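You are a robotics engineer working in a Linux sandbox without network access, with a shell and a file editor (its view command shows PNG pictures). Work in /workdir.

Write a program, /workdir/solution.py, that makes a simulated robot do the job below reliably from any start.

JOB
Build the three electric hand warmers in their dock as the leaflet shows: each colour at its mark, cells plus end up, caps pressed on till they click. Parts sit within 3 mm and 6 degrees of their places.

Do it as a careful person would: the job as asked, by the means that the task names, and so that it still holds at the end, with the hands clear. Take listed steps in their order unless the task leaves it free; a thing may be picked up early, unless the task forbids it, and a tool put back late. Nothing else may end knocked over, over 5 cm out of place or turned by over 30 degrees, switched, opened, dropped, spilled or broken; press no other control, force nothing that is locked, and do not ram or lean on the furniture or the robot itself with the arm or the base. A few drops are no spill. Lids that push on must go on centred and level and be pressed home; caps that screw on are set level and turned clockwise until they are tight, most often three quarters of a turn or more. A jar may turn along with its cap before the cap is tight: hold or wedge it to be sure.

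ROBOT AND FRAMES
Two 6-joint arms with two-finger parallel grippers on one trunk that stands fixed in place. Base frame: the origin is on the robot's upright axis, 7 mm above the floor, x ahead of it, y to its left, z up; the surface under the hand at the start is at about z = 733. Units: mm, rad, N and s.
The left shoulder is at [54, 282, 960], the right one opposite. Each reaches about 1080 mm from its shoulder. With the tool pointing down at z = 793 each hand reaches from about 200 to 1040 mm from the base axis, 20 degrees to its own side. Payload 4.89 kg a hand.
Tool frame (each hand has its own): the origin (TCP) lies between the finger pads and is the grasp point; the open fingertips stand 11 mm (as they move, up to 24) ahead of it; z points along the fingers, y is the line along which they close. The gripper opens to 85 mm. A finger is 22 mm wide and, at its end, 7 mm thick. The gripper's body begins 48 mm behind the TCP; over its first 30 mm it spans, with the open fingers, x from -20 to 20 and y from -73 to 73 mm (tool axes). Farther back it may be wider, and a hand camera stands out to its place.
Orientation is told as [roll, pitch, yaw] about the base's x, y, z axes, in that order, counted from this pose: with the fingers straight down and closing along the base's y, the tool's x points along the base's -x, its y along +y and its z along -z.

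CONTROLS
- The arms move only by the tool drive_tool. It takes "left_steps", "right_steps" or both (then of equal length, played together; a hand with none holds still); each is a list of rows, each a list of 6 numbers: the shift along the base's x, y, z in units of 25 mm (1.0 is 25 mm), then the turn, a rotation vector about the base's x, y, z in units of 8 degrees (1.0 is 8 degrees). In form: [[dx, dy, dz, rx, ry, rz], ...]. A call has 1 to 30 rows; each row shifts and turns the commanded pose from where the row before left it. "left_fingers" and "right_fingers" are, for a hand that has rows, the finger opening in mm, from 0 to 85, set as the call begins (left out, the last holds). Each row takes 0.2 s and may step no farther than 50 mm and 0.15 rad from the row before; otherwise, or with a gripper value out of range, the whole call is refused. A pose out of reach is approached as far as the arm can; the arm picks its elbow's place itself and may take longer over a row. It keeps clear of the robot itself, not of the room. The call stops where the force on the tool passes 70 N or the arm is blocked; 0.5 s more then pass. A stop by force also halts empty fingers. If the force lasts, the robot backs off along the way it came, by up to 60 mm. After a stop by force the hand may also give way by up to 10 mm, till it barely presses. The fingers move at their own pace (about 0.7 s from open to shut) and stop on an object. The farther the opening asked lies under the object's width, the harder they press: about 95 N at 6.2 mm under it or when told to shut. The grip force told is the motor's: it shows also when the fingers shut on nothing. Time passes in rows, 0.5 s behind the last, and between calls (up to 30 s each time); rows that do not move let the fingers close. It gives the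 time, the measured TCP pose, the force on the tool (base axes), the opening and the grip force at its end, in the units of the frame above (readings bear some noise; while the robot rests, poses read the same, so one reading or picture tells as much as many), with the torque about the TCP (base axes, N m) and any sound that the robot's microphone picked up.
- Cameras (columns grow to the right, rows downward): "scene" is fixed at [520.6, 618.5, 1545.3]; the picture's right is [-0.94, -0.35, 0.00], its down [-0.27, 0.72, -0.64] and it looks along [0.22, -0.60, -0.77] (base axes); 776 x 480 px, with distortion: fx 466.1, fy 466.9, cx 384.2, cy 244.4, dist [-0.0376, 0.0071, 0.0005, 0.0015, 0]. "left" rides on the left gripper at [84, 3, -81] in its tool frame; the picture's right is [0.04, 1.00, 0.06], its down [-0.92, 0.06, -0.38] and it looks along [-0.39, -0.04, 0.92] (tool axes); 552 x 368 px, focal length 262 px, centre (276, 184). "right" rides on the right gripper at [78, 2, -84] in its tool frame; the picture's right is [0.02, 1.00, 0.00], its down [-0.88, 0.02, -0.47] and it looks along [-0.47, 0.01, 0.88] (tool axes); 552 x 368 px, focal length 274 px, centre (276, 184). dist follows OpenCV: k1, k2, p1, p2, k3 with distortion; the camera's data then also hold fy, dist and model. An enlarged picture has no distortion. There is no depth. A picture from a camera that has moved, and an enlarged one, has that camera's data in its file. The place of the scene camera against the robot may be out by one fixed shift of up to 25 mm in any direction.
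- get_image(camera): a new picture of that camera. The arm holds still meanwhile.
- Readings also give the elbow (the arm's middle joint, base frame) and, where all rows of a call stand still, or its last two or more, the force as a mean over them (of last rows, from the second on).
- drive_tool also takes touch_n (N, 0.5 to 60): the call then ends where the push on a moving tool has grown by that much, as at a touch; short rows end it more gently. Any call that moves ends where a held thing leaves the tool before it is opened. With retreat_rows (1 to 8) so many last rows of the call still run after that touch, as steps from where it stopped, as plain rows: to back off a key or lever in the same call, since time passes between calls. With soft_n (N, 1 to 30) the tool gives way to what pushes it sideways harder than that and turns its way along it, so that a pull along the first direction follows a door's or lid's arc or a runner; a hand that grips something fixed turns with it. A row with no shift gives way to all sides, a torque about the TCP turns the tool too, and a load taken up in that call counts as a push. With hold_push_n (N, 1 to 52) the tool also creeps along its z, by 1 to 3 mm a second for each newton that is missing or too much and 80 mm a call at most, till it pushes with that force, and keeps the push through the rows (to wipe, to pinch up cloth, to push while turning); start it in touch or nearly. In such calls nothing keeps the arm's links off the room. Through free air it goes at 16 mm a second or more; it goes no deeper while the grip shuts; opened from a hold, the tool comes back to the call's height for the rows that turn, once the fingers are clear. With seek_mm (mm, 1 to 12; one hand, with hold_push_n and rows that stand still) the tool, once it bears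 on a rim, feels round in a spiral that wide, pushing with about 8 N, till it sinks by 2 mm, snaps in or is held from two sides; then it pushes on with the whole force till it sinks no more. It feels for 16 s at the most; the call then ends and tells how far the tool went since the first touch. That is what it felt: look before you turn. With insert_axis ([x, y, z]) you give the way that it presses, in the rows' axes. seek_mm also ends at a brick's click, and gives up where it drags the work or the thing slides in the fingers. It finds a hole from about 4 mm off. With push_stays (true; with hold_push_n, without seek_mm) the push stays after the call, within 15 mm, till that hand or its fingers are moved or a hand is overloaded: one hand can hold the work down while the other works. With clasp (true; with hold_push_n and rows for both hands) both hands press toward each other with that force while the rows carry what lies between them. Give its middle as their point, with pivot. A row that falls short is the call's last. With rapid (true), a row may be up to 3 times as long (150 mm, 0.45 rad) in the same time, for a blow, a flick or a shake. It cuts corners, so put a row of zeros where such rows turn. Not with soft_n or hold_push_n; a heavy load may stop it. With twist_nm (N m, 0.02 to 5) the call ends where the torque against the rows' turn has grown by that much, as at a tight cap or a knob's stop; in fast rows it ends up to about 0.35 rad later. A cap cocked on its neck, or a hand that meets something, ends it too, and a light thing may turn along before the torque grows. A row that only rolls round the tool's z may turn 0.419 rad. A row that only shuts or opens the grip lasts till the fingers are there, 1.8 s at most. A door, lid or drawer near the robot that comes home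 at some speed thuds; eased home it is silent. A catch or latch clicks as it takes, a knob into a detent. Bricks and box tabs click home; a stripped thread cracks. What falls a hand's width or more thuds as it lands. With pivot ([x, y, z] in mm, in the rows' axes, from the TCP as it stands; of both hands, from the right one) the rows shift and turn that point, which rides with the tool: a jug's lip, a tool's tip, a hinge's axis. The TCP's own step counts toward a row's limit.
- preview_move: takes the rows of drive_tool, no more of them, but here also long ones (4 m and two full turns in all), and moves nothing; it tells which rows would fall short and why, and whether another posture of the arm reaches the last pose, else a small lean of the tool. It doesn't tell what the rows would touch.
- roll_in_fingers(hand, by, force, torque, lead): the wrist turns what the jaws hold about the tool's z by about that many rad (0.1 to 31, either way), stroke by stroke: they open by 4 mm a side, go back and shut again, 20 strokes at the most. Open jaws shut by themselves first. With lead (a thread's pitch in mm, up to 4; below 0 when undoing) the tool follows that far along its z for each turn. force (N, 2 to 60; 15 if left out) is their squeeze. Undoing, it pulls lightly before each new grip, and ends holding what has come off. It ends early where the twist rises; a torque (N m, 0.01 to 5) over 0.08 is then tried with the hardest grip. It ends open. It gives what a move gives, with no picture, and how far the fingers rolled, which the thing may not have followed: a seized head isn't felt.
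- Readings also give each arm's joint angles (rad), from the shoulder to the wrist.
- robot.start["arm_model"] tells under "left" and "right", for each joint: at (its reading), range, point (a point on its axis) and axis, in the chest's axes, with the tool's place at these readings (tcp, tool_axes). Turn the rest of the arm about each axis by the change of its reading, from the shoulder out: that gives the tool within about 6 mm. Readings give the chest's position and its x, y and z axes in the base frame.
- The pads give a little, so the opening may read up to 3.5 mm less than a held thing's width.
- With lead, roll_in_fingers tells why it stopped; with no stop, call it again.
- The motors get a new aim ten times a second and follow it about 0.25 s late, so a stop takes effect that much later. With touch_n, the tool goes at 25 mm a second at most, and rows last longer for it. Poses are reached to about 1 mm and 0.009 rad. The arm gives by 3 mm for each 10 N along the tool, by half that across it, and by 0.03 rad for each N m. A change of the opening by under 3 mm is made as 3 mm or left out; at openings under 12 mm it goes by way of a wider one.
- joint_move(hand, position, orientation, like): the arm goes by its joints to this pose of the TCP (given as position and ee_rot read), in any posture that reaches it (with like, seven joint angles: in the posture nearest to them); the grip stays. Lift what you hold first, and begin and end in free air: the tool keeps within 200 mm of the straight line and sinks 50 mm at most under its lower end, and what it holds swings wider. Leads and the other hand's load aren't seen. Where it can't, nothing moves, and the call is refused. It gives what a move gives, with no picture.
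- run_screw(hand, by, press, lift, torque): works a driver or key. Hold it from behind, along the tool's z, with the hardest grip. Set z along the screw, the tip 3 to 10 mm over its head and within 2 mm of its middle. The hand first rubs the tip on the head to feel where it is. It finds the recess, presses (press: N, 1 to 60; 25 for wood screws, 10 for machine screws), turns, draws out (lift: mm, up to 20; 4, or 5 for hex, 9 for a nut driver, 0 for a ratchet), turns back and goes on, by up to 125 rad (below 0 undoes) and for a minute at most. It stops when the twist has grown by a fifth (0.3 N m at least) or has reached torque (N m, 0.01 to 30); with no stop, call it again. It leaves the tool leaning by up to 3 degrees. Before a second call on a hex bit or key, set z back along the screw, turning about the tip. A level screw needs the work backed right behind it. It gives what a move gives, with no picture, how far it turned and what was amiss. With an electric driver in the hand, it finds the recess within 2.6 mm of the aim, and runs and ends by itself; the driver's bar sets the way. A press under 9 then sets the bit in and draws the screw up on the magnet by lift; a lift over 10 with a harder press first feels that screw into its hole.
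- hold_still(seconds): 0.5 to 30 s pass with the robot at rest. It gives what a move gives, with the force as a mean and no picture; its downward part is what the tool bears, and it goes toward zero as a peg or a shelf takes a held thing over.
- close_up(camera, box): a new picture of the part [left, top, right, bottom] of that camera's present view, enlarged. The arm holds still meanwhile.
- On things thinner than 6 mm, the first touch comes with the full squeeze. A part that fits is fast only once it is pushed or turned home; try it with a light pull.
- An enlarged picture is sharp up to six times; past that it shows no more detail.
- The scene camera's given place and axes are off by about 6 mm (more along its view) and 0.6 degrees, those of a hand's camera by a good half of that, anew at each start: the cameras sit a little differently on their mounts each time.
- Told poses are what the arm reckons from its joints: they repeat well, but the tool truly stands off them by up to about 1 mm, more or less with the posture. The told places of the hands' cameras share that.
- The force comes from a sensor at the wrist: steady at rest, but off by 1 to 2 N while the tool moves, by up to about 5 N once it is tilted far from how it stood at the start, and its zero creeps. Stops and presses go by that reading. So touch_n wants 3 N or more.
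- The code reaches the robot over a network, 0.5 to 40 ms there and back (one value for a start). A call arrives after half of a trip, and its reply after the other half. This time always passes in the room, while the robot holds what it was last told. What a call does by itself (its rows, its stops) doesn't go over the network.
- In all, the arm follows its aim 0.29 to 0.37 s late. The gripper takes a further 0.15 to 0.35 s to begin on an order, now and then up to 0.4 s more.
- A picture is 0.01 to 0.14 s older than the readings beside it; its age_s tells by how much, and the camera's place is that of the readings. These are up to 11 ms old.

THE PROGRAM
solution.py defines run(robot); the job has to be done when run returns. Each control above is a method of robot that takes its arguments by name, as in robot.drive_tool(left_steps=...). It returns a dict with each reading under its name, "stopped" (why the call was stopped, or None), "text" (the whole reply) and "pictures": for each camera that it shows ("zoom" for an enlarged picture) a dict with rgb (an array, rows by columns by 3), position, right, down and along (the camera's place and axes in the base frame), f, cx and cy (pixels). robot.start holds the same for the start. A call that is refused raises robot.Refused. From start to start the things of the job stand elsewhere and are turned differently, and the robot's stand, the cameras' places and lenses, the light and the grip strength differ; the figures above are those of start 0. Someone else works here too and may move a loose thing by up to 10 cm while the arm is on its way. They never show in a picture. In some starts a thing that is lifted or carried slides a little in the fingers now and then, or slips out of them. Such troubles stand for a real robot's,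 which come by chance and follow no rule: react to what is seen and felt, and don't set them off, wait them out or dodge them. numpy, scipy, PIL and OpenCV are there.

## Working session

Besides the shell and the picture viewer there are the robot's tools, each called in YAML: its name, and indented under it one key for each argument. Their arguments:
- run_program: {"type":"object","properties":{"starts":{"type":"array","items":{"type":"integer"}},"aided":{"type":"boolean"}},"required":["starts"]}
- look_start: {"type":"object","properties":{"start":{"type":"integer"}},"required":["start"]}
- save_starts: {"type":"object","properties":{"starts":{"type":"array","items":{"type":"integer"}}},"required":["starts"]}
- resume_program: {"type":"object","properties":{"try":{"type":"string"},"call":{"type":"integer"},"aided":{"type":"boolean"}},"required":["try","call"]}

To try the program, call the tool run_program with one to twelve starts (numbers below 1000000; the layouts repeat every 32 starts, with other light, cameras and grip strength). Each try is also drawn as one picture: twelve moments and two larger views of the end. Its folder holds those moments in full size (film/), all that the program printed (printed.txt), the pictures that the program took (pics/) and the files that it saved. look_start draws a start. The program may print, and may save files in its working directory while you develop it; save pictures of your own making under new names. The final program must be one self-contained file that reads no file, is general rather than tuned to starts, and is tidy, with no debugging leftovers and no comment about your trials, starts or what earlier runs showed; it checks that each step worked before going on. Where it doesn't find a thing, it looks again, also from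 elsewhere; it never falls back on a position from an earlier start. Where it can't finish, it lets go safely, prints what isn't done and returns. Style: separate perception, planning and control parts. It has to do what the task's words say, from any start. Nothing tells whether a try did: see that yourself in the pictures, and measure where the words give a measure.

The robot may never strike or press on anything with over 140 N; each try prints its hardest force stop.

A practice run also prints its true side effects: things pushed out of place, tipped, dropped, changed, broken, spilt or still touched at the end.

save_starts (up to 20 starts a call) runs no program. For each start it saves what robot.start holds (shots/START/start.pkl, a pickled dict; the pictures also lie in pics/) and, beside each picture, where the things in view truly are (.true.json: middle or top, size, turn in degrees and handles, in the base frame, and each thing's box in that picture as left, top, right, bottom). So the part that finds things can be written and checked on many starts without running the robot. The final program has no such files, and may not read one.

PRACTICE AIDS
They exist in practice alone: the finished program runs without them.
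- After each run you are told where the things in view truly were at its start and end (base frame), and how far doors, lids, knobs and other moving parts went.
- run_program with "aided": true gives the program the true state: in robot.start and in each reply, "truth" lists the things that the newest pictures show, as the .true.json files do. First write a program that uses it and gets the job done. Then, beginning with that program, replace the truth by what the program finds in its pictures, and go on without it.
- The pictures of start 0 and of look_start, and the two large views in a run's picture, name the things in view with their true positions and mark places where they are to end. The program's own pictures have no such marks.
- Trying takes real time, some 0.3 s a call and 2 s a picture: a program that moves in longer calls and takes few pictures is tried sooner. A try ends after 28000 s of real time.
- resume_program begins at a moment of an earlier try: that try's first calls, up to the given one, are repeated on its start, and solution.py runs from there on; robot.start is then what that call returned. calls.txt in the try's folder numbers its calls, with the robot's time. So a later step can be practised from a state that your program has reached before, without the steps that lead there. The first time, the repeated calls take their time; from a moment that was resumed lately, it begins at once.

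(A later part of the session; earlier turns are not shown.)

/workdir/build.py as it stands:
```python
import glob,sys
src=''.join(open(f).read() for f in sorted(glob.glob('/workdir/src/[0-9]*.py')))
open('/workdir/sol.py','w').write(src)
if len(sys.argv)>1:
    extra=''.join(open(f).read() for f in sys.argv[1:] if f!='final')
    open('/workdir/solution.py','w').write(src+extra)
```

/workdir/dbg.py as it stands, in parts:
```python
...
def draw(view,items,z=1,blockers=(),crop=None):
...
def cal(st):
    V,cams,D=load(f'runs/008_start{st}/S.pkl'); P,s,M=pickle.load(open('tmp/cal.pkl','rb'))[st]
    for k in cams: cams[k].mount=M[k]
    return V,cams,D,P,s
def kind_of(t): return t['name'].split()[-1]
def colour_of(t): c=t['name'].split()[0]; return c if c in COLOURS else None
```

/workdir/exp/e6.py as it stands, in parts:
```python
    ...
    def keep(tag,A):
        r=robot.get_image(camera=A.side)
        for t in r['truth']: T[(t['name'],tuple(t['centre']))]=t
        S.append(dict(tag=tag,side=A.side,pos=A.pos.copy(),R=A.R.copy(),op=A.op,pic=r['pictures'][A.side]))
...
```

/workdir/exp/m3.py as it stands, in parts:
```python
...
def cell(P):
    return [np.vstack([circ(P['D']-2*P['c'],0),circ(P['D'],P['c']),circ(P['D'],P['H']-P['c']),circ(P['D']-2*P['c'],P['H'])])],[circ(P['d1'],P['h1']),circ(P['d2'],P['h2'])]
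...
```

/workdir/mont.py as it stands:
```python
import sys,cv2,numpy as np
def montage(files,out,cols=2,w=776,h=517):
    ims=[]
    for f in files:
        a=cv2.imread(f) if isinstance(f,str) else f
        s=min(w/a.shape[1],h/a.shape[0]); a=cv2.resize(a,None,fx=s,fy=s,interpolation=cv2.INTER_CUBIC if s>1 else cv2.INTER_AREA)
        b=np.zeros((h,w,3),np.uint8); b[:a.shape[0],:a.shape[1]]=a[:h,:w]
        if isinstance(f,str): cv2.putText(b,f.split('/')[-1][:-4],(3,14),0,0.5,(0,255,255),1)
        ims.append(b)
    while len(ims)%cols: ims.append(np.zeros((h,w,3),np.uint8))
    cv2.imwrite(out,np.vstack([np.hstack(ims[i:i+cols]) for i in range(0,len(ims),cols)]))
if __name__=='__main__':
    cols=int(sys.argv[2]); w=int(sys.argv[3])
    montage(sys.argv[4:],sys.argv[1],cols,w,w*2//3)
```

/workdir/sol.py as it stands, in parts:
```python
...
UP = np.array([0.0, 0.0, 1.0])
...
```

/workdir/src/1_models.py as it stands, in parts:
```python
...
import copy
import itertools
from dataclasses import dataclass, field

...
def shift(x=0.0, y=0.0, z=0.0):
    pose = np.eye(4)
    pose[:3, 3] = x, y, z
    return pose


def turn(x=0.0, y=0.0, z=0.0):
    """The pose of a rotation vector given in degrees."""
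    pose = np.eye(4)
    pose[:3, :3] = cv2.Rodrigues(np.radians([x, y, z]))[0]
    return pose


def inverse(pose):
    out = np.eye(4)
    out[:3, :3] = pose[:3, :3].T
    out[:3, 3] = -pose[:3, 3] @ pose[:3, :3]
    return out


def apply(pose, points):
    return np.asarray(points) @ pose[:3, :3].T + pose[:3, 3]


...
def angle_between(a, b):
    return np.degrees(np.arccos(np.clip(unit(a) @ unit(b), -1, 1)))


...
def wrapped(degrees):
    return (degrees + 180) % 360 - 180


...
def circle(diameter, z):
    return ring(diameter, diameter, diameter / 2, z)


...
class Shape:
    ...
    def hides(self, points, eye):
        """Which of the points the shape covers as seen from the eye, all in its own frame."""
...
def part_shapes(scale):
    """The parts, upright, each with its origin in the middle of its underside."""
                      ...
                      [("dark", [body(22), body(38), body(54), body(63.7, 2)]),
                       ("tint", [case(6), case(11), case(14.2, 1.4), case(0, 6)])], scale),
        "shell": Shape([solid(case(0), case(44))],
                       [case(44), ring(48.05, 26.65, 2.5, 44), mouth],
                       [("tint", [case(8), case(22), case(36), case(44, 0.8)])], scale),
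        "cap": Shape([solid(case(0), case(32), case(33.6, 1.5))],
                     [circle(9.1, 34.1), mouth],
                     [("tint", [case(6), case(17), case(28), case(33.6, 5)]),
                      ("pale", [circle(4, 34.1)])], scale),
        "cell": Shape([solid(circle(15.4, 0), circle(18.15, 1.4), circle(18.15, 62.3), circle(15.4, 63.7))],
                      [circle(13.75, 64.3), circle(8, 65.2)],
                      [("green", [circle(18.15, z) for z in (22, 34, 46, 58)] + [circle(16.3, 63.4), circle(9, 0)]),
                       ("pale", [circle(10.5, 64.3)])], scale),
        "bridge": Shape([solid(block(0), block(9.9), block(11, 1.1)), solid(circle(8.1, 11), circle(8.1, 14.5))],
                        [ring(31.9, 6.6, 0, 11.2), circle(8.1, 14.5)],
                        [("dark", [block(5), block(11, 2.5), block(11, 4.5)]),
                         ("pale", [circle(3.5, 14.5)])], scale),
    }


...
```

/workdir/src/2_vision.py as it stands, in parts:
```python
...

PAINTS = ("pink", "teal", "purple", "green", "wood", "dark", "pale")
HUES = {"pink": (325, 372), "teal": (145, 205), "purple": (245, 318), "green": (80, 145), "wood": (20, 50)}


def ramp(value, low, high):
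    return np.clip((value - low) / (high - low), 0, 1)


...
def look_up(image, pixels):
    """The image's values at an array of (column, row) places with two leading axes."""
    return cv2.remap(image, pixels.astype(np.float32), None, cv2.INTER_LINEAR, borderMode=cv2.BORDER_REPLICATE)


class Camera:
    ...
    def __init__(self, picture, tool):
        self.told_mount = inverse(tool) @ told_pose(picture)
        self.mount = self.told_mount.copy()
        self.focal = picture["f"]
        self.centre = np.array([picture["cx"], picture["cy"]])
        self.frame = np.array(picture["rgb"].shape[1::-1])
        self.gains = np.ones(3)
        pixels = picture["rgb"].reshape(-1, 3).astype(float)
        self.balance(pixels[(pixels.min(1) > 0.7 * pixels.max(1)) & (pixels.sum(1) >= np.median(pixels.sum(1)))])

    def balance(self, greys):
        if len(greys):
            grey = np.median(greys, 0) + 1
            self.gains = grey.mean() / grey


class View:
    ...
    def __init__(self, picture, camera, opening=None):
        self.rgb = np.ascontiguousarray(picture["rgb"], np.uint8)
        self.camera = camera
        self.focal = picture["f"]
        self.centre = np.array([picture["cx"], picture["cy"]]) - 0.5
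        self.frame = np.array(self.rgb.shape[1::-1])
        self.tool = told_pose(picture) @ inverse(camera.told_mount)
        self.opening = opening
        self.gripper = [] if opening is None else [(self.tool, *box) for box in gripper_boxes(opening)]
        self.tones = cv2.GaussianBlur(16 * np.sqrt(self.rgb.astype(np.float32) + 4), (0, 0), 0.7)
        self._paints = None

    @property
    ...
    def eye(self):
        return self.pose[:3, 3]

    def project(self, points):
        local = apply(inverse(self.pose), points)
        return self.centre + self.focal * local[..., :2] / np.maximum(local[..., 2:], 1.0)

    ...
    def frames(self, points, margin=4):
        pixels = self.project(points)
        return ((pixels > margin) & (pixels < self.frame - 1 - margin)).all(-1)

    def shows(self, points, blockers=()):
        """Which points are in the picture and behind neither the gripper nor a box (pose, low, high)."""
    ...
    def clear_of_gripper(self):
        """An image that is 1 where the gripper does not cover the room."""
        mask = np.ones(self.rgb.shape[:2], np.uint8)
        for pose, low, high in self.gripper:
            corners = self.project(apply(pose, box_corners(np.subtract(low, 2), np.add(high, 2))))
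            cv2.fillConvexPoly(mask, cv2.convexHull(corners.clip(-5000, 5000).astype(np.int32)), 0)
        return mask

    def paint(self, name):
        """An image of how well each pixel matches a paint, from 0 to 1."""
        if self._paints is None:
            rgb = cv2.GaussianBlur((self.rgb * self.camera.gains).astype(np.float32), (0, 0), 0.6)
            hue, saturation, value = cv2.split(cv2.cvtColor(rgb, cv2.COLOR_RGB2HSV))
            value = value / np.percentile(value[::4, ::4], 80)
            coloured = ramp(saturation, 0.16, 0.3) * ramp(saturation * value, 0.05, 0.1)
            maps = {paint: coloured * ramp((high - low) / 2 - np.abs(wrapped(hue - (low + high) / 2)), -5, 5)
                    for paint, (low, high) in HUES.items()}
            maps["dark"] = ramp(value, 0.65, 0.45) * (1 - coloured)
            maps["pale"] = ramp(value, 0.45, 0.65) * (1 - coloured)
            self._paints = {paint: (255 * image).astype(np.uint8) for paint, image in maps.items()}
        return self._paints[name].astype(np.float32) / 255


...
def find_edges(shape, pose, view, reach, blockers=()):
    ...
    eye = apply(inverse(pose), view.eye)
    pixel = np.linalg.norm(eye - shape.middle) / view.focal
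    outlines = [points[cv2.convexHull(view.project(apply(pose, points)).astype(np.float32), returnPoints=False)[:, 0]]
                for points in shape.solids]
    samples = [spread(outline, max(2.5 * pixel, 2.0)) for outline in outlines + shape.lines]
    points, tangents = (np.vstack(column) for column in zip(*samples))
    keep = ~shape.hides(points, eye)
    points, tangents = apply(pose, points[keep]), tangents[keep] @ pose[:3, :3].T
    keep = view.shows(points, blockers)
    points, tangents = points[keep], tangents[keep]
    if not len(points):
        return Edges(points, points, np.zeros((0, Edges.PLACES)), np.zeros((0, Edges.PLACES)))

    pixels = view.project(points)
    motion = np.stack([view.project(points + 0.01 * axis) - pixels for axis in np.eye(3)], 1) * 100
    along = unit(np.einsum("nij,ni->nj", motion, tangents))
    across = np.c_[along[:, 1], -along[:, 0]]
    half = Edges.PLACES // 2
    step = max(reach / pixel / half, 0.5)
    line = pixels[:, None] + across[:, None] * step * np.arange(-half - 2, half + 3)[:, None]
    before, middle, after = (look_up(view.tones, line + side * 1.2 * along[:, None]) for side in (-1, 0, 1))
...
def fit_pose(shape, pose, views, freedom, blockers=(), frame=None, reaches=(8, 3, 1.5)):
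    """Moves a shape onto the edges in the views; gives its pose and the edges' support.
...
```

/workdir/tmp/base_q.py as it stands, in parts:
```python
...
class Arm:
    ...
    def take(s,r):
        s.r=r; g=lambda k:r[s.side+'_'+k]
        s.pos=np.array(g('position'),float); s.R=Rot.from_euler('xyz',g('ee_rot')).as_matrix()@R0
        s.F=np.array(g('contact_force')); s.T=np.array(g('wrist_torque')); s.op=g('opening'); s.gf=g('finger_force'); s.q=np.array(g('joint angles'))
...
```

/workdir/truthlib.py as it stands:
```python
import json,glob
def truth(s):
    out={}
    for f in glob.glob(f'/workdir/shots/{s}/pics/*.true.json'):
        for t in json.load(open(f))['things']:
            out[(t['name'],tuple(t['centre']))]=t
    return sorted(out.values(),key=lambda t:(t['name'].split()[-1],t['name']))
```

View /workdir/tmp/v.png

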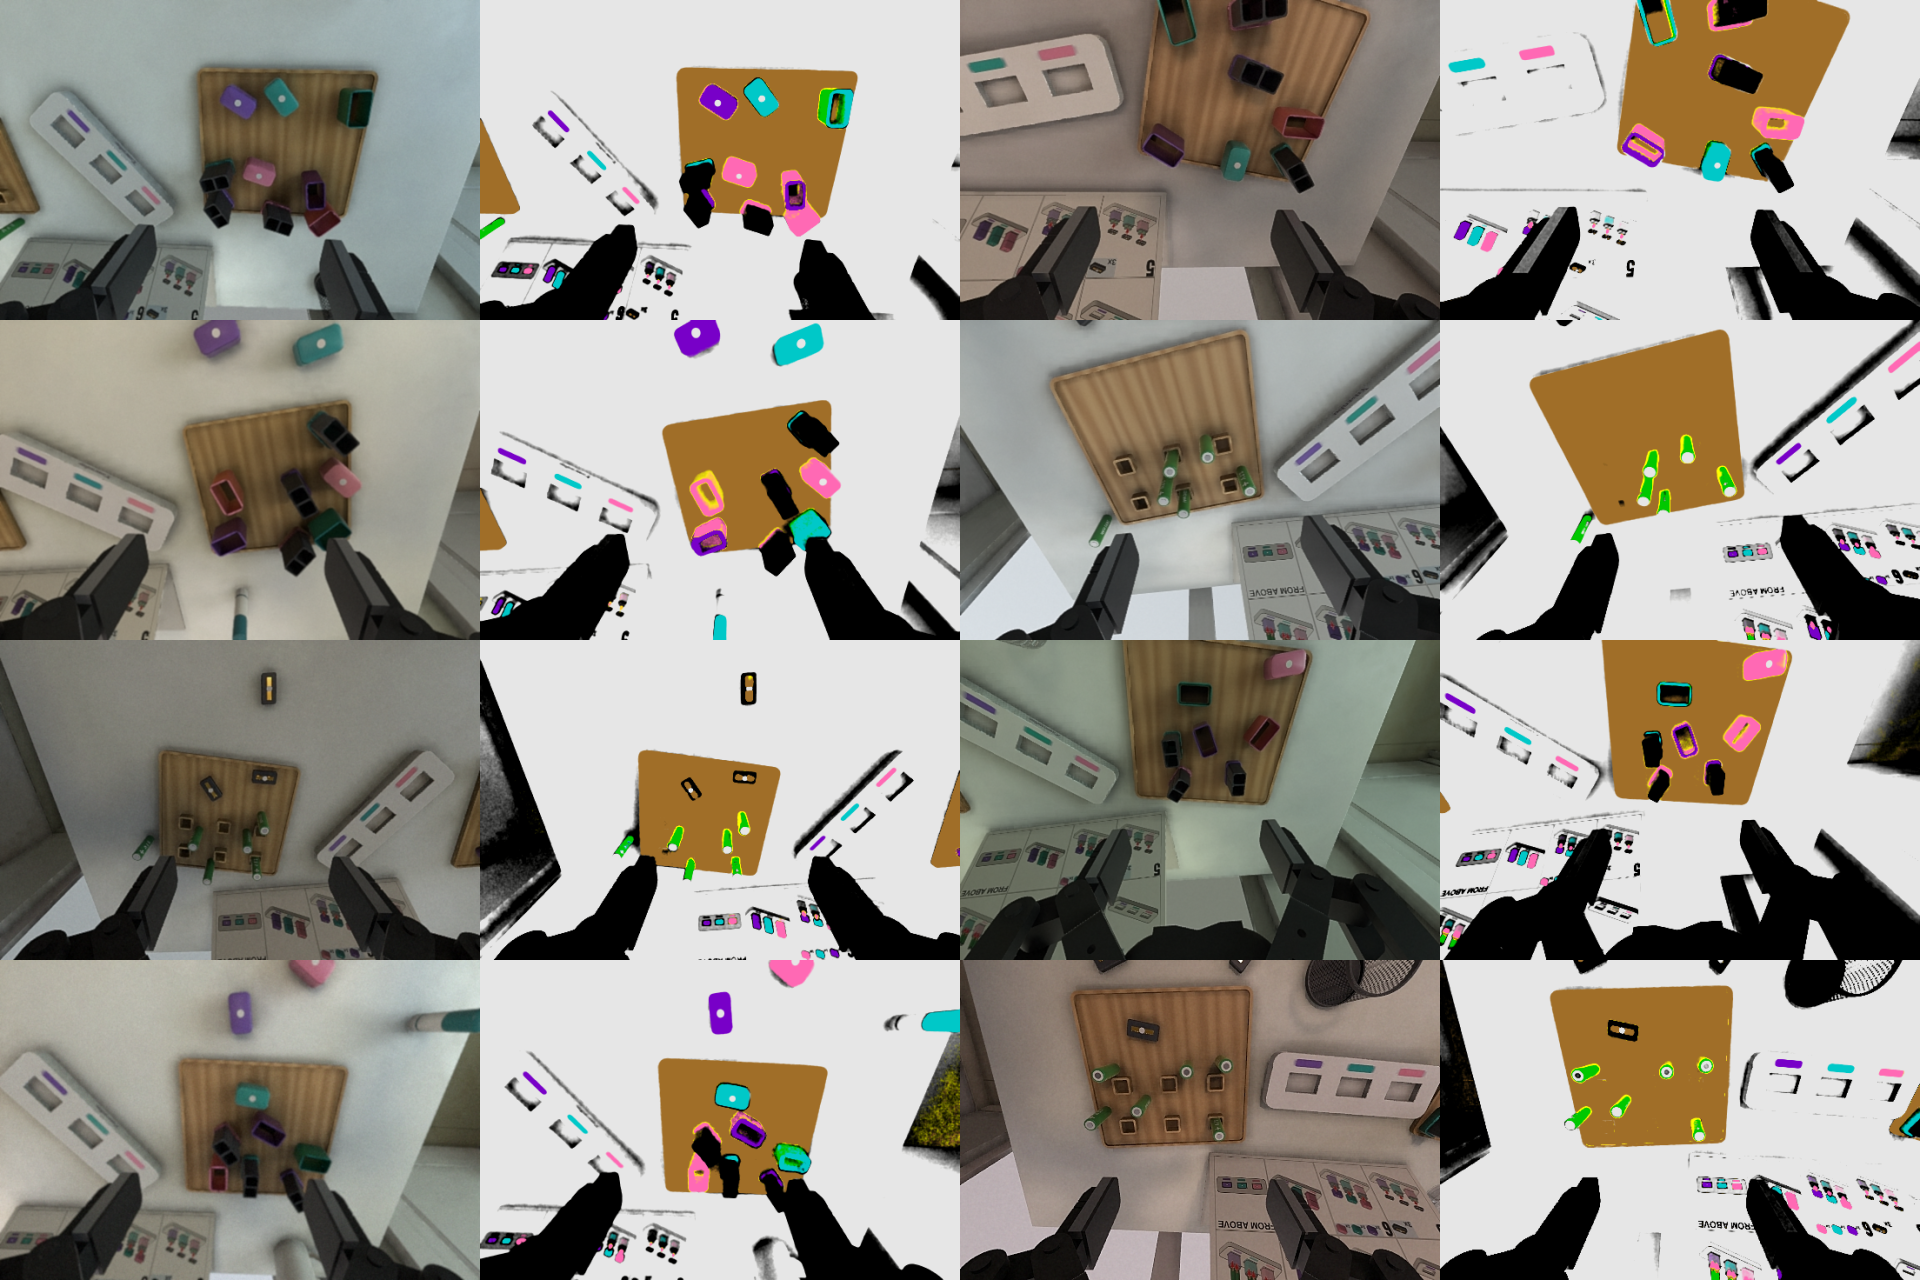

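```bash
cd /workdir && python3 - <<'E'
p='src/2_vision.py'; s=open(p).read()
s=s.replace('''PAINTS = ("pink", "teal", "purple", "green", "wood", "dark", "pale")
HUES = {"pink": (325, 372), "teal": (145, 205), "purple": (245, 318), "green": (80, 145), "wood": (20, 50)}
''','''HUES = {"pink": (322, 372), "teal": (145, 205), "purple": (245, 315), "tint": (105, 376), "green": (65, 150),
        "wood": (19, 50)}
''')
s=s.replace('''        self.gains = np.ones(3)
        pixels = picture["rgb"].reshape(-1, 3).astype(float)
        self.balance(pixels[(pixels.min(1) > 0.7 * pixels.max(1)) & (pixels.sum(1) >= np.median(pixels.sum(1)))])

    def balance(self, greys):
        if len(greys):
            grey = np.median(greys, 0) + 1
            self.gains = grey.mean() / grey
''','''        pixels = picture["rgb"].reshape(-1, 3) + 1.0
        grey = np.median(pixels[pixels.sum(1) >= np.median(pixels.sum(1))], 0)
        self.gains = grey.mean() / grey
''')
open(p,'w').write(s)
E
cat > src/4_room.py <<'E'


# ======================================================================================
# Perception: the table seen from above, and what stands in the way on it
# ======================================================================================

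class Grid:
    """Square cells over a stretch of the table; rows run along x, columns along y."""

    def __init__(self, low, high, step):
        self.low, self.step = np.array(low, float), step
        self.shape = tuple(int(n) for n in np.ceil((np.array(high) - self.low) / step))

    def cells(self, points):
        """Row and column of the cell under each point; beyond the border, of the nearest cell."""
        index = np.rint((np.asarray(points)[..., :2] - self.low) / self.step).astype(int)
        return index[..., 0].clip(0, self.shape[0] - 1), index[..., 1].clip(0, self.shape[1] - 1)

    def places(self, rows, columns):
        return self.low + self.step * np.stack([rows, columns], -1)

    def outline(self, points):
        """The convex outline of the points as OpenCV draws it, in sixteenths of a cell."""
        return cv2.convexHull(np.rint((points[:, 1::-1] - self.low[::-1]) / self.step * 16).astype(np.int32))

    def lay(self, view, image, z):
        """An image of the view, as it falls on the level z."""
        lens = np.array([[view.focal, 0, view.centre[0]], [0, view.focal, view.centre[1]], [0, 0, 1]])
        level = np.c_[[0, self.step, 0], [self.step, 0, 0], np.r_[self.low, z] - view.eye]
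        return cv2.warpPerspective(image, lens @ view.pose[:3, :3].T @ level, self.shape[::-1],
                                   flags=cv2.INTER_LINEAR | cv2.WARP_INVERSE_MAP)


WORKSPACE = ((350, -900), (1250, 750))


def disc(radius):
    return cv2.getStructuringElement(cv2.MORPH_ELLIPSE, (2 * round(radius) + 1,) * 2)


def find_trays(views, z):
    """The four corners of each wooden tray."""
    grid = Grid(*WORKSPACE, 3)
    wood, seen = np.zeros(grid.shape), np.zeros(grid.shape)
    for view in views:
        mask = view.clear_of_gripper().astype(np.float32)
        wood += grid.lay(view, view.paint("wood") * mask, z)
        seen += grid.lay(view, (view.paint("wood") + view.paint("pale")) * mask, z)
    wooden = cv2.morphologyEx((wood > 0.5 * seen + 0.2).astype(np.uint8), cv2.MORPH_OPEN, disc(2))
    trays = []
    for contour in cv2.findContours(wooden, cv2.RETR_EXTERNAL, cv2.CHAIN_APPROX_SIMPLE)[0]:
        rectangle = cv2.minAreaRect(contour)
        if 120 < min(rectangle[1]) * grid.step and max(rectangle[1]) * grid.step < 420:
            trays.append(grid.places(*cv2.boxPoints(rectangle).T[::-1]))
    return trays
E
cat > src/5_parts.py <<'E'


# ======================================================================================
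# Perception: the loose parts
# ======================================================================================

# The ways in which a part can rest, each with the range of turns that look different.
RESTS = {"upright": (np.eye(4), 180), "broad side": (turn(x=90), 360), "narrow side": (turn(y=90), 360),
         "upside down": (turn(x=180), 180)}
LOOSE_FREEDOM = np.array([3.0, 3.0, 3.0, 4.0, 4.0, 7.0])


@dataclass(eq=False)
class Sighting:
    """A part of some kind as found in pictures; `merit` tells from 0 to 1 how well they bear it out."""
    kind: str
    shape: Shape
    pose: np.ndarray
    merit: float = 0.0

    @property
    def middle(self):
        return apply(self.pose, self.shape.middle)

    @property
    def box(self):
        return self.pose, self.shape.low, self.shape.high

    def overlaps(self, other):
        if np.linalg.norm(self.middle - other.middle) > 80:
            return False
        lattice = np.array(list(itertools.product((-0.3, 0, 0.3), repeat=3)))
        for one, two in ((self, other), (other, self)):
            inner = apply(inverse(two.pose) @ one.pose, one.shape.middle + lattice * one.shape.size)
            if (np.abs(inner - two.shape.middle) < 0.42 * two.shape.size).all(1).any():
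                return True
        return False


def resting(shape, rest):
    """The pose in which the shape rests that way on the level z = 0, its middle over the origin."""
    pose = RESTS[rest][0] @ shift(*-shape.middle)
    return shift(z=-apply(pose, shape.corners)[:, 2].min()) @ pose


def patch_pixels(sighting, points, view, blockers):
    """Where the view shows those of the part's surface points that it can see."""
    points = apply(sighting.pose, points[~sighting.shape.hides(points, apply(inverse(sighting.pose), view.eye))])
    return view.project(points[view.shows(points, blockers)])[None]


def likeness(sighting, views, blockers):
    """How well the worst of the part's patches has the right paint."""
    shares = []
    for paint, points in sighting.shape.patches:
        places = [(view, patch_pixels(sighting, points, view, blockers)) for view in views]
        values = [value for view, pixels in places if pixels.size for value in look_up(view.paint(paint), pixels)[0]]
        if len(values) >= 3:
            shares.append(np.mean(values))
    return min(shares, default=0.0)


def hue_of(sighting, views, blockers):
    points = dict(sighting.shape.patches)["tint"]
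    total = np.zeros(3)
    for view in views:
        pixels = patch_pixels(sighting, points, view, blockers)
        if pixels.size:
            total += look_up(view.paint("tint"), pixels)[0] @ (look_up(view.rgb, pixels)[0] * view.camera.gains)
    return float(cv2.cvtColor(total.astype(np.float32)[None, None], cv2.COLOR_RGB2HSV)[0, 0, 0])


def best_views(views, point, count=6):
    showing = [view for view in views if view.frames(point, 15) and view.shows(point[None])[0]]
    return sorted(showing, key=lambda view: np.linalg.norm(view.eye - point) / view.focal)[:count]


def refit(sighting, views, freedom=LOOSE_FREEDOM, blockers=()):
    views = best_views(views, sighting.middle)
    if not views:
        return Sighting(sighting.kind, sighting.shape, sighting.pose)
    pose, support = fit_pose(sighting.shape, sighting.pose, views, freedom, blockers)
    fitted = Sighting(sighting.kind, sighting.shape, pose)
    fitted.merit = support * float(ramp(likeness(fitted, views, blockers), 0.05, 0.45))
    return fitted


def paint_volumes(views, grid, levels):
    """For the parts' paints: the share of views that show it at each place over the grid."""
    paints = ("tint", "green", "dark")
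    total = np.zeros((len(levels), *grid.shape, 4), np.float32)
    for view in views:
        layers = [view.paint(paint) for paint in paints] + [np.ones(view.rgb.shape[:2], np.float32)]
        image = np.dstack(layers) * view.clear_of_gripper()[..., None]
        for level, z in zip(total, levels):
            level += grid.lay(view, image, z)
    return {paint: total[..., k] / np.maximum(total[..., 3], 2) for k, paint in enumerate(paints)}


def propose(views, shapes, grid, floor):
    """Rough sightings: poses in which a part has its paint inside it and not around it."""
    levels = floor.min() + np.arange(0, 80 + np.ptp(floor), grid.step)
    volumes = paint_volumes(views, grid, levels)
    ground = np.rint((floor - levels[0]) / grid.step).astype(int)
    proposals = []
    for kind, shape in shapes.items():
        patches = [(volumes[paint], points[::2]) for paint, points in shape.patches if paint in volumes]
        rows, columns = np.nonzero(np.take_along_axis(patches[0][0], ground[None] + 2, 0)[0] > 0.3)
        bases = np.ravel_multi_index((ground[rows, columns], rows, columns), patches[0][0].shape)

        def paint_at(pose, growth):
            samples = []
            for volume, points in patches:
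                points = apply(pose, points + growth * 2 * (points - shape.middle) / shape.size)
                x, y, z = np.rint(points / grid.step).astype(int).T
                samples.append(volume.take(bases[:, None] + (z.clip(0) * grid.shape[0] + x) * grid.shape[1] + y, mode="clip"))
            return np.hstack(samples).mean(1)

        for rest, (_, span) in RESTS.items():
            if kind == "cell" and rest == "narrow side":
                continue
            poses = [turn(z=yaw) @ resting(shape, rest) for yaw in range(0, span, 12)]
            scores = np.array([paint_at(pose, -2.5) - 0.7 * paint_at(pose, 7) for pose in poses])
            best = np.zeros(grid.shape, np.float32)
            best[rows, columns] = scores.max(0)
            peaks = (best == cv2.dilate(best, disc(12 / grid.step))) & (best > 0.3)
            for k in np.nonzero(peaks[rows, columns])[0]:
                place = shift(*grid.places(rows[k], columns[k]), floor[rows[k], columns[k]])
                proposals.append(Sighting(kind, shape, place @ poses[scores[:, k].argmax()], scores[:, k].max()))
    return sorted(proposals, key=lambda proposal: -proposal.merit)
E
cat > tmp/t5.py <<'E'
import sys; sys.path.insert(0,'/workdir')
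from dbg import *
for st in [int(a) for a in sys.argv[1:]]:
    V,cams,D,P,s=cal(st); sh=part_shapes(s); tz=P[2,3]-24*s
    t=time.time(); trays=find_trays(V,tz+12); g=Grid((450,-800),(1200,650),4); floor=np.full(g.shape,tz,np.float32)
    for c in trays: cv2.fillConvexPoly(floor,g.outline(c),tz+6,shift=4)
    pr=propose(V,sh,g,floor); print('start',st,len(trays),[np.linalg.norm(c-np.roll(c,1,0),axis=1)[:2] for c in trays],len(pr),time.time()-t)
    t=time.time(); F=[refit(p,V) for p in pr]; print(time.time()-t)
    def rest(p):
        z=p.pose[2]; return 'U' if z[2]>.7 else 'D' if z[2]<-.7 else 'B' if abs(z[1])>.7 else 'N'
    used=set()
    for t_ in truth(st):
        c=np.array(t_['centre']); near=[(f,p) for f,p in zip(F,pr) if np.linalg.norm((f.middle-c)[:2])<22]; used|={id(f) for f,p in near}
        good=[(f,p) for f,p in near if f.kind==kind_of(t_) and rest(f)=='U' and np.linalg.norm(f.middle-c)<3]
        bad=sorted([x for x in near if x not in good],key=lambda x:-x[0].merit)
        o='%-20s'%t_['name']
        if good:
            f,p=good[0]; bv=best_views(V,f.middle); o+=' p%.2f m%.2f lk%.2f %s tilt %.1f/%d'%(p.merit,f.merit,likeness(f,bv,()),(f.middle-c).round(1),angle_between(f.pose[:3,2],UP),t_['tilt'])
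            if colour_of(t_): o+=' hue %d'%hue_of(f,bv,())
        else: o+=' MISSING'
        print(o,'|',' '.join('%s%s p%.2f m%.2f'%(f.kind,rest(f),p.merit,f.merit) for f,p in bad[:1]),'pmax %.2f'%max([p.merit for f,p in bad],default=0))
    print('others',[(f.kind+rest(f),f.middle.round()[:2].tolist(),round(float(p.merit),2),round(f.merit,2)) for f,p in sorted(zip(F,pr),key=lambda x:-x[0].merit) if id(f) not in used][:8])
E
python3 tmp/t5.py 0 9
```

```text
start 0 2 [array([241.63, 247.97]), array([246.07, 257.57])] 367 1.7132530212402344
6.16735577583313
contact bridge       MISSING | bridgeD p0.47 m1.00 pmax 0.51
contact bridge       p0.52 m0.96 lk0.96 [-0.7 -0.4 -1. ] tilt 0.3/0 | bridgeD p0.59 m1.00 pmax 0.59
contact bridge       p0.45 m0.96 lk0.76 [-1.1 -0.7 -1.1] tilt 0.8/0 | bridgeD p0.53 m0.48 pmax 0.53
pink warmer cap      p0.75 m0.88 lk0.98 [-0.3  0.5 -1.3] tilt 0.7/0 hue 346 | capD p0.71 m0.87 pmax 0.75
rechargeable cell    p0.65 m0.79 lk0.51 [ 0.1 -1.3 -1.4] tilt 0.6/0 | cellD p0.71 m0.74 pmax 0.71
rechargeable cell    p0.61 m0.75 lk0.58 [ 0.2 -1.  -2. ] tilt 0.8/0 | cellD p0.71 m0.75 pmax 0.71
rechargeable cell    p0.61 m0.69 lk0.58 [-0.7 -0.9 -1. ] tilt 0.4/0 | cellD p0.68 m0.66 pmax 0.68
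rechargeable cell    p0.58 m0.63 lk0.72 [-0.4 -0.5 -2.1] tilt 0.3/0 | cellD p0.65 m0.55 pmax 0.65
rechargeable cell    p0.60 m0.66 lk0.72 [-0.3 -1.6 -2.3] tilt 0.3/0 | cellD p0.69 m0.58 pmax 0.69
rechargeable cell    p0.57 m0.64 lk0.73 [-0.2 -0.7 -2.2] tilt 0.4/0 | cellD p0.66 m0.56 pmax 0.66
pink heater core     MISSING | coreU p0.50 m0.59 pmax 0.59
purple heater core   p0.42 m0.62 lk0.71 [ 0.1  0.4 -1.8] tilt 1.8/0 hue 282 | bridgeD p0.49 m0.20 pmax 0.56
teal heater core     p0.40 m0.42 lk0.33 [ 0.7  0.1 -1.6] tilt 1.5/0 hue 165 | bridgeD p0.53 m0.36 pmax 0.60
pink metal shell     p0.68 m0.69 lk0.90 [-0.5  0.3 -2.1] tilt 7.5/7 hue 356 | shellD p0.63 m0.66 pmax 0.63
purple metal shell   p0.60 m0.66 lk0.94 [ 0.8 -0.5 -1.5] tilt 1.7/0 hue 314 | shellD p0.60 m0.68 pmax 0.60
teal metal shell     p0.61 m0.68 lk0.58 [ 0.1  0.2 -2.4] tilt 2.6/0 hue 156 | capD p0.56 m0.65 pmax 0.58
others [('capU', [711.0, 313.0], 0.74, 0.91), ('capD', [711.0, 313.0], 0.72, 0.84), ('capU', [720.0, 254.0], 0.72, 0.84), ('capD', [720.0, 254.0], 0.69, 0.82), ('shellU', [720.0, 254.0], 0.63, 0.67), ('shellD', [720.0, 254.0], 0.7, 0.64), ('shellU', [711.0, 313.0], 0.63, 0.62), ('shellD', [710.0, 312.0], 0.71, 0.51)]
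start 9 2 [array([267.91, 253.28]), array([255.62, 251.03])] 203 1.473118782043457
4.55156397819519
contact bridge       p0.45 m0.93 lk0.75 [-0.5  1.1  0.1] tilt 0.2/0 | bridgeD p0.49 m0.67 pmax 0.52
contact bridge       p0.52 m0.92 lk0.94 [0.1 1.2 0.1] tilt 1.3/0 | bridgeD p0.56 m0.98 pmax 0.60
contact bridge       p0.50 m0.94 lk0.96 [0.3 0.  0.2] tilt 0.8/0 | bridgeD p0.53 m0.98 pmax 0.55
pink warmer cap      p0.75 m0.60 lk0.82 [ 1.1  0.1 -1.7] tilt 0.3/0 hue 337 | capD p0.74 m0.49 pmax 0.74
rechargeable cell    p0.44 m0.58 lk0.57 [ 0.3  0.  -1.2] tilt 1.3/0 | cellD p0.59 m0.50 pmax 0.59
rechargeable cell    p0.39 m0.61 lk0.51 [ 1.  -0.4 -0.9] tilt 1.1/0 | cellD p0.57 m0.69 pmax 0.57
rechargeable cell    p0.35 m0.36 lk0.24 [-0.8  0.8  0.6] tilt 0.4/0 | cellD p0.33 m0.33 pmax 0.40
rechargeable cell    p0.45 m0.60 lk0.63 [-0.1  1.  -1.8] tilt 0.4/0 | cellD p0.61 m0.46 pmax 0.61
rechargeable cell    p0.48 m0.51 lk0.59 [ 0.2 -0.2 -1.5] tilt 1.9/0 | cellD p0.66 m0.38 pmax 0.66
rechargeable cell    p0.46 m0.56 lk0.56 [ 0.1  0.8 -1.2] tilt 0.8/0 | cellD p0.61 m0.40 pmax 0.61
pink heater core     MISSING | coreU p0.45 m0.42 pmax 0.59
purple heater core   p0.42 m0.54 lk0.46 [ 1.3  0.9 -1.8] tilt 2.0/0 hue 271 | bridgeD p0.53 m0.38 pmax 0.56
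teal heater core     MISSING | bridgeD p0.44 m0.44 pmax 0.50
pink metal shell     MISSING | shellU p0.68 m0.60 pmax 0.68
purple metal shell   p0.61 m0.52 lk0.83 [ 0.7 -1.  -2.7] tilt 1.8/0 hue 301 | capD p0.51 m0.60 pmax 0.57
teal metal shell     MISSING | capD p0.57 m0.61 pmax 0.66
others [('capU', [666.0, 113.0], 0.72, 0.83), ('capU', [783.0, 110.0], 0.76, 0.78), ('capD', [783.0, 110.0], 0.71, 0.76), ('capD', [666.0, 113.0], 0.73, 0.72), ('shellD', [784.0, 110.0], 0.67, 0.64), ('shellU', [784.0, 110.0], 0.63, 0.62), ('shellU', [666.0, 112.0], 0.61, 0.52), ('shellD', [666.0, 113.0], 0.69, 0.5)]
```

```bash
cd /workdir && cat > tmp/t6.py <<'E'
import sys; sys.path.insert(0,'/workdir')
from dbg import *
st=int(sys.argv[1]); V,cams,D,P,s=cal(st); sh=part_shapes(s); ims=[]
T=truth(st)
def sig(t): k=kind_of(t); return Sighting(k,sh[k],shift(*t['centre'])@turn(z=t['yaw'])@shift(*-sh[k].middle))
for i in map(int,sys.argv[2].split(',')):
    t=T[i]; bl=[sig(o).box for o in T if o is not t]; f=refit(sig(t),V,blockers=bl); print(t['name'],f.merit,f.middle-t['centre'])
    ims+=[draw(v,[(f.shape,f.pose)],4,bl,crop=(f.middle,38)) for v in best_views(V,f.middle)[:5]]
montage(ims,'tmp/v.png',5,390,260)
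E
python3 tmp/t6.py 9 3,4,10,12,13,15
```

```text
pink warmer cap 0.5936452451952563 [ 1.05  0.09 -1.66]
rechargeable cell 0.5838187681236989 [ 0.26  0.04 -1.34]
pink heater core 0.42030556410927444 [ 1.33  0.16 -3.47]
teal heater core 0.34265248373276824 [ 1.23 -0.14 -3.45]
pink metal shell 0.6263828548672062 [ 1.07  1.24 -3.2 ]
teal metal shell 0.5623083602729181 [ 2.88  0.44 -5.21]
```

View /workdir/tmp/v.png

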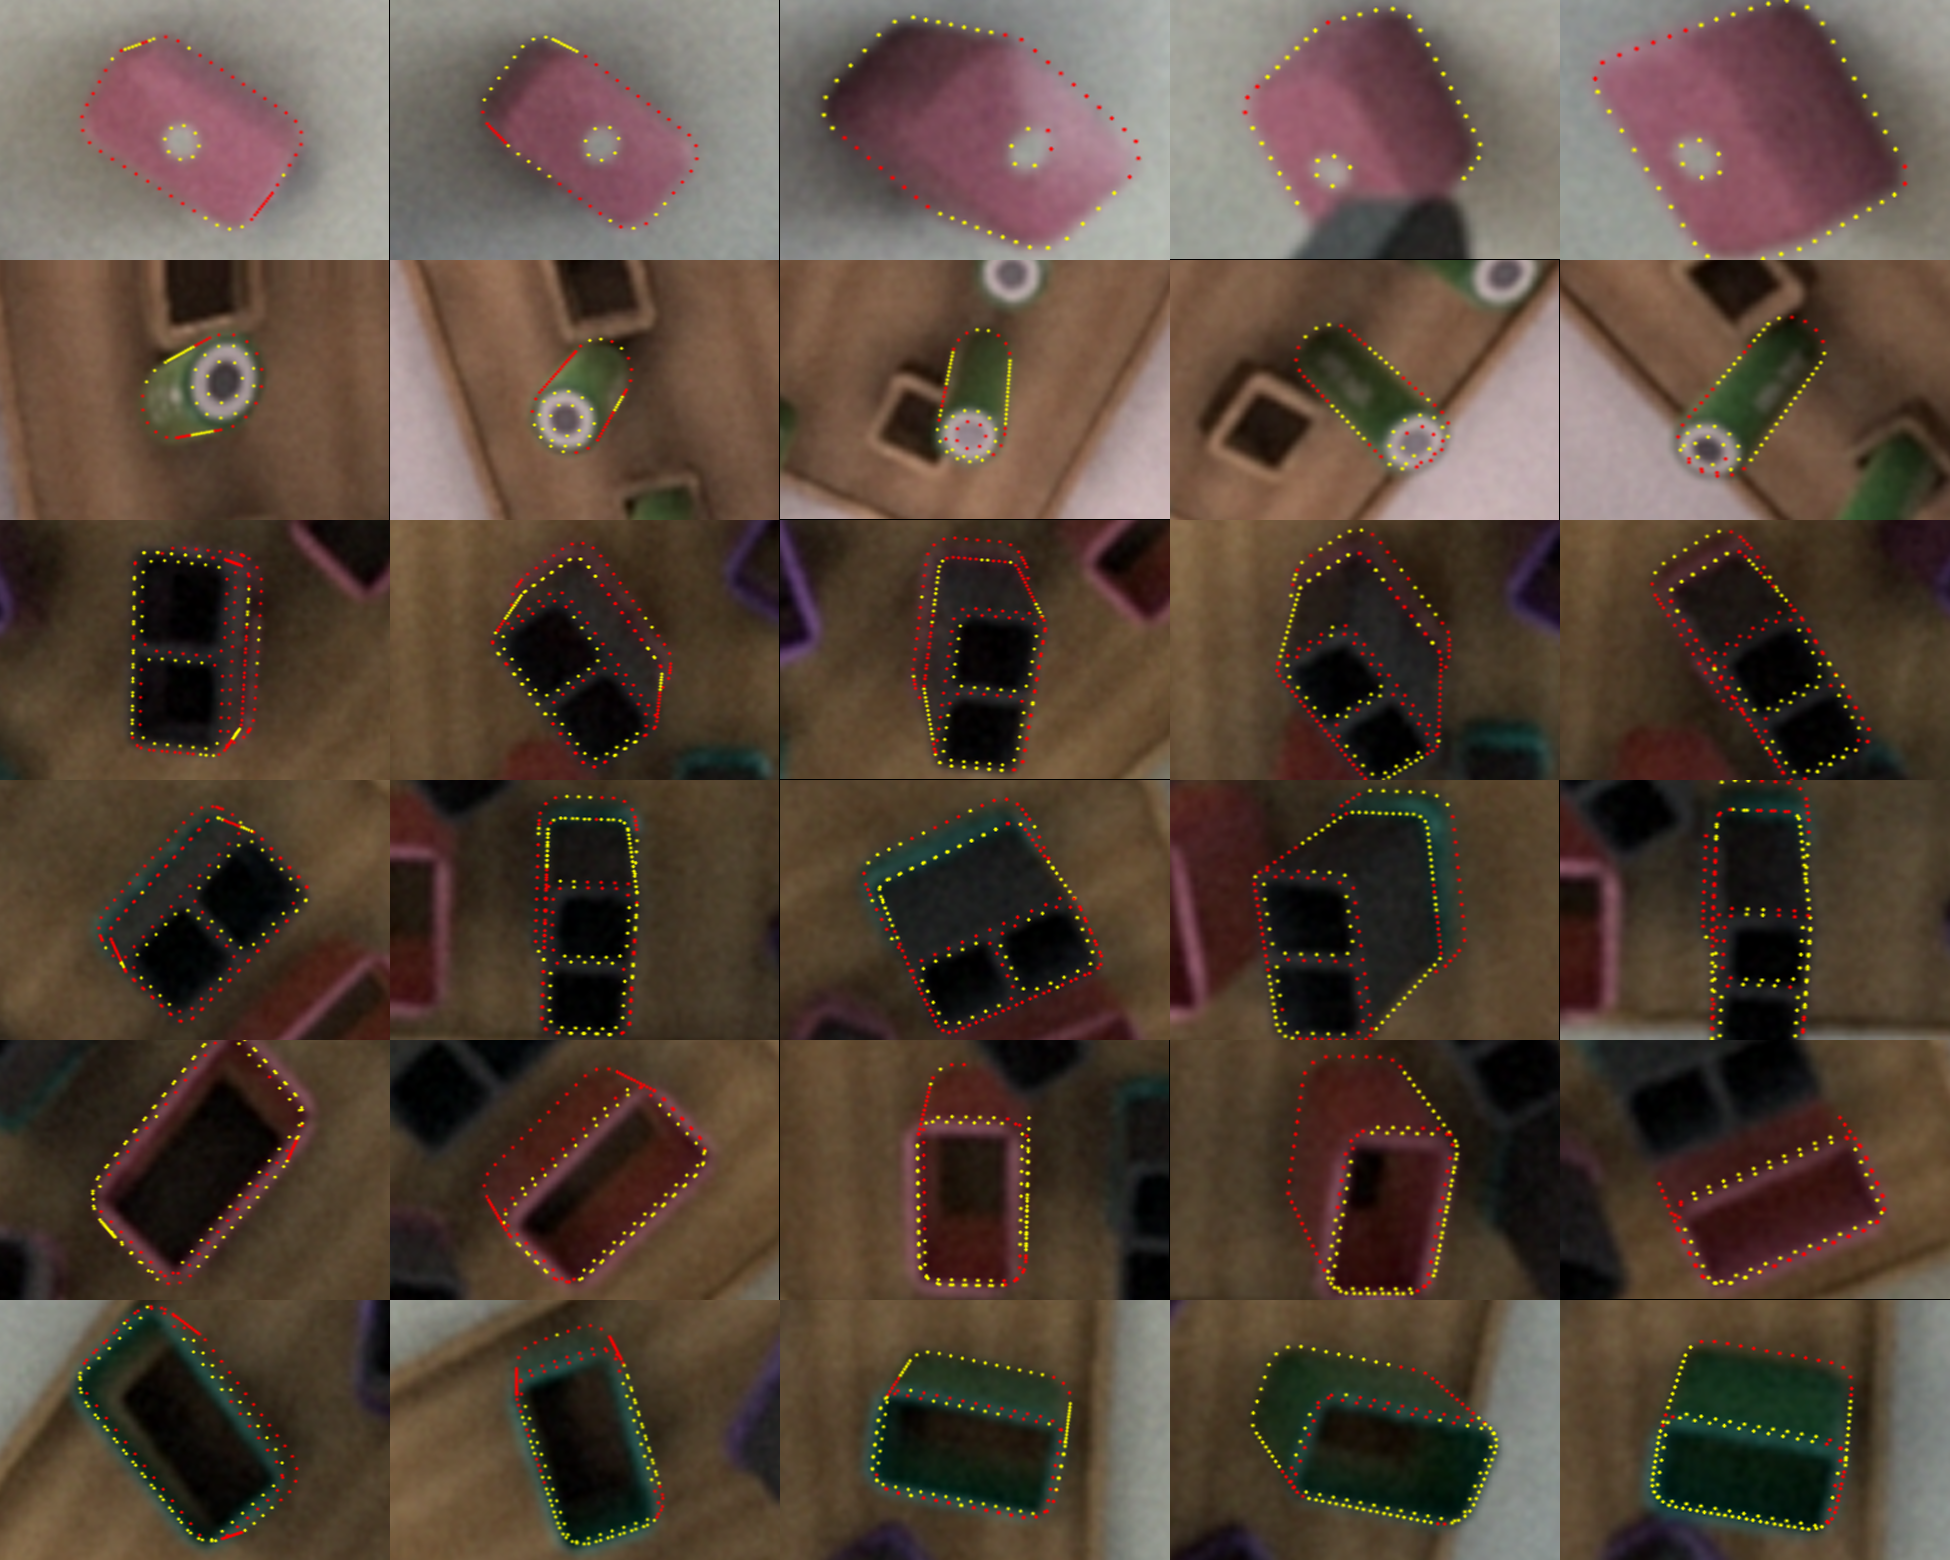

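```bash
cd /workdir && python3 - <<'E'
p='src/2_vision.py'; s=open(p).read()
s=s.replace('''        self.tones = cv2.GaussianBlur(16 * np.sqrt(self.rgb.astype(np.float32) + 4), (0, 0), 0.7)
        self._paints = None
''','''
    @functools.cached_property
    def tones(self):
        """Lightness and two colour differences, weighted so that edges count alike in each."""
        roots = 16 * np.sqrt(self.rgb.astype(np.float32) + 4)
        tones = cv2.transform(roots, np.array([[0.58, 0.58, 0.58], [1.8, -1.8, 0], [0.9, 0.9, -1.8]]))
        return np.dstack([cv2.GaussianBlur(tones[..., 0], (0, 0), 0.7), cv2.GaussianBlur(tones[..., 1:], (0, 0), 1.1)])
''')
a=s.index('    def paint(self, name)'); b=s.index('@dataclass\nclass Edges')
s=s[:a]+'''    @functools.cached_property
    def paints(self):
        rgb = cv2.GaussianBlur((self.rgb * self.camera.gains).astype(np.float32), (0, 0), 0.6)
        hue, saturation, value = cv2.split(cv2.cvtColor(rgb, cv2.COLOR_RGB2HSV))
        value = value / np.percentile(value[::4, ::4], 80)
        coloured = ramp(saturation, 0.16, 0.3) * ramp(saturation * value, 0.05, 0.1)
        images = {paint: coloured * ramp((high - low) / 2 - np.abs(wrapped(hue - (low + high) / 2)), -5, 5)
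                  for paint, (low, high) in HUES.items()}
        images["dark"] = ramp(value, 0.65, 0.45) * (1 - coloured)
        images["pale"] = ramp(value, 0.45, 0.65) * (1 - coloured)
        images["not pale"] = 1 - images["pale"]
        return {paint: (255 * image).astype(np.uint8) for paint, image in images.items()}

    def paint(self, name):
        """An image of how well each pixel matches a paint, from 0 to 1."""
        return self.paints[name].astype(np.float32) / 255


'''+s[b:]
s=s.replace('''    keep = view.shows(points, blockers)
    points, tangents = points[keep], tangents[keep]
''','''    keep = view.shows(points, blockers)
    pairs = cKDTree(view.project(points)).query_pairs(1.5, output_type="ndarray")
    keep[pairs[:, 1]] = False  # what the picture cannot tell apart counts once
    points, tangents = points[keep], tangents[keep]
''').replace('''    pairs = cKDTree(view.project(points)).query_pairs(1.5, output_type="ndarray")
    keep[pairs[:, 1]] = False  # what the picture cannot tell apart counts once
''','')
open(p,'w').write(s)
p='src/1_models.py'; s=open(p).read()
s=s.replace('import itertools\n','import functools\nimport itertools\n')
s=s.replace('''("pale", [circle(4, 34.1)])]''','''("pale", [circle(4, 34.1)]), ("not pale", [circle(4, 0)])]''')
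s=s.replace(''' + [circle(16.3, 63.4), circle(9, 0)]),
                       ("pale", [circle(10.5, 64.3)])]''','''),
                       ("pale", [circle(10.5, 64.3)]), ("not pale", [circle(10.5, 0)])]''')
s=s.replace('''("pale", [circle(3.5, 14.5)])]''','''("pale", [circle(3.5, 14.5)]), ("not pale", [circle(3.5, 0)])]''')
open(p,'w').write(s)
p='src/5_parts.py'; s=open(p).read()
s=s.replace('''look_up(view.paint(paint), pixels)[0]]
        if len(values) >= 3:
            shares.append(np.mean(values))''','''look_up(view.paints[paint], pixels)[0]]
        if len(values) >= 3:
            shares.append(np.mean(values) / 255)''')
open(p,'w').write(s)
E
cat >> src/4_room.py <<'E'


def measure_heights(views, grid, table):
    """The top of whatever stands on each cell: the highest level on which the views' details agree."""
    levels = table + np.arange(0, 270, 5.0)
    details = []
    for view in views:
        grey = cv2.GaussianBlur(view.tones[..., 0], (0, 0), 1.3)
        slope = np.dstack([cv2.Sobel(grey, -1, 1, 0), cv2.Sobel(grey, -1, 0, 1)]) / 8
        details.append(np.dstack([grey, cv2.erode(view.clear_of_gripper(), disc(5))]).astype(np.float32))
    agreement = np.zeros((len(levels), *grid.shape), np.float32)
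    for k, z in enumerate(levels):
        total, energy, count = np.zeros((*grid.shape, 2), np.float32), np.zeros(grid.shape, np.float32), np.zeros(grid.shape, np.float32)
        for view, detail in zip(views, details):
            grey, mask = cv2.split(grid.lay(view, detail, z))
            mask = (cv2.erode(mask, None) > 0.99).astype(np.float32)
            dx, dy = cv2.Sobel(grey, -1, 1, 0), cv2.Sobel(grey, -1, 0, 1)
            weight = mask / np.sqrt(dx * dx + dy * dy + 30 ** 2)
            total[..., 0] += dx * weight
            total[..., 1] += dy * weight
            energy += (dx * dx + dy * dy) * weight ** 2
            count += mask
        shared = cv2.GaussianBlur(((total ** 2).sum(2) - energy) / np.maximum(count * (count - 1), 1), (0, 0), 1.5)
        own = cv2.GaussianBlur(energy / np.maximum(count, 1), (0, 0), 1.5)
        agreement[k] = shared / (own + 0.05) - 1.0 / np.maximum(count, 1)
    return levels, agreement
E
cat > tmp/t7.py <<'E'
import sys; sys.path.insert(0,'/workdir')
from dbg import *
ims=[]
for st in [int(a) for a in sys.argv[1:]]:
    V,cams,D,P,s=cal(st); tz=P[2,3]-24*s; g=Grid((400,-750),(1200,650),4); t=time.time()
    lv,A=measure_heights(V,g,tz); print(time.time()-t)
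    L=np.array([g.lay(v,np.dstack([v.rgb[...,::-1],v.clear_of_gripper()]).astype(np.float32),tz+10) for v in V]); o=((L[...,:3]*L[...,3:]).sum(0)/(L[...,3:].sum(0)+1e-3)).astype(np.uint8)
    h=lv[A.argmax(0)]-tz; c=cv2.applyColorMap(h.clip(0,255).astype(np.uint8),cv2.COLORMAP_JET); c[A.max(0)<0.45]=0
    ims+=[o[::-1,::-1].copy(),c[::-1,::-1].copy()]
montage(ims,'tmp/v.png',2,875,500)
E
python3 tmp/t7.py 0 1 10
```

```text
2.056013345718384
2.0351955890655518
2.0141003131866455
```

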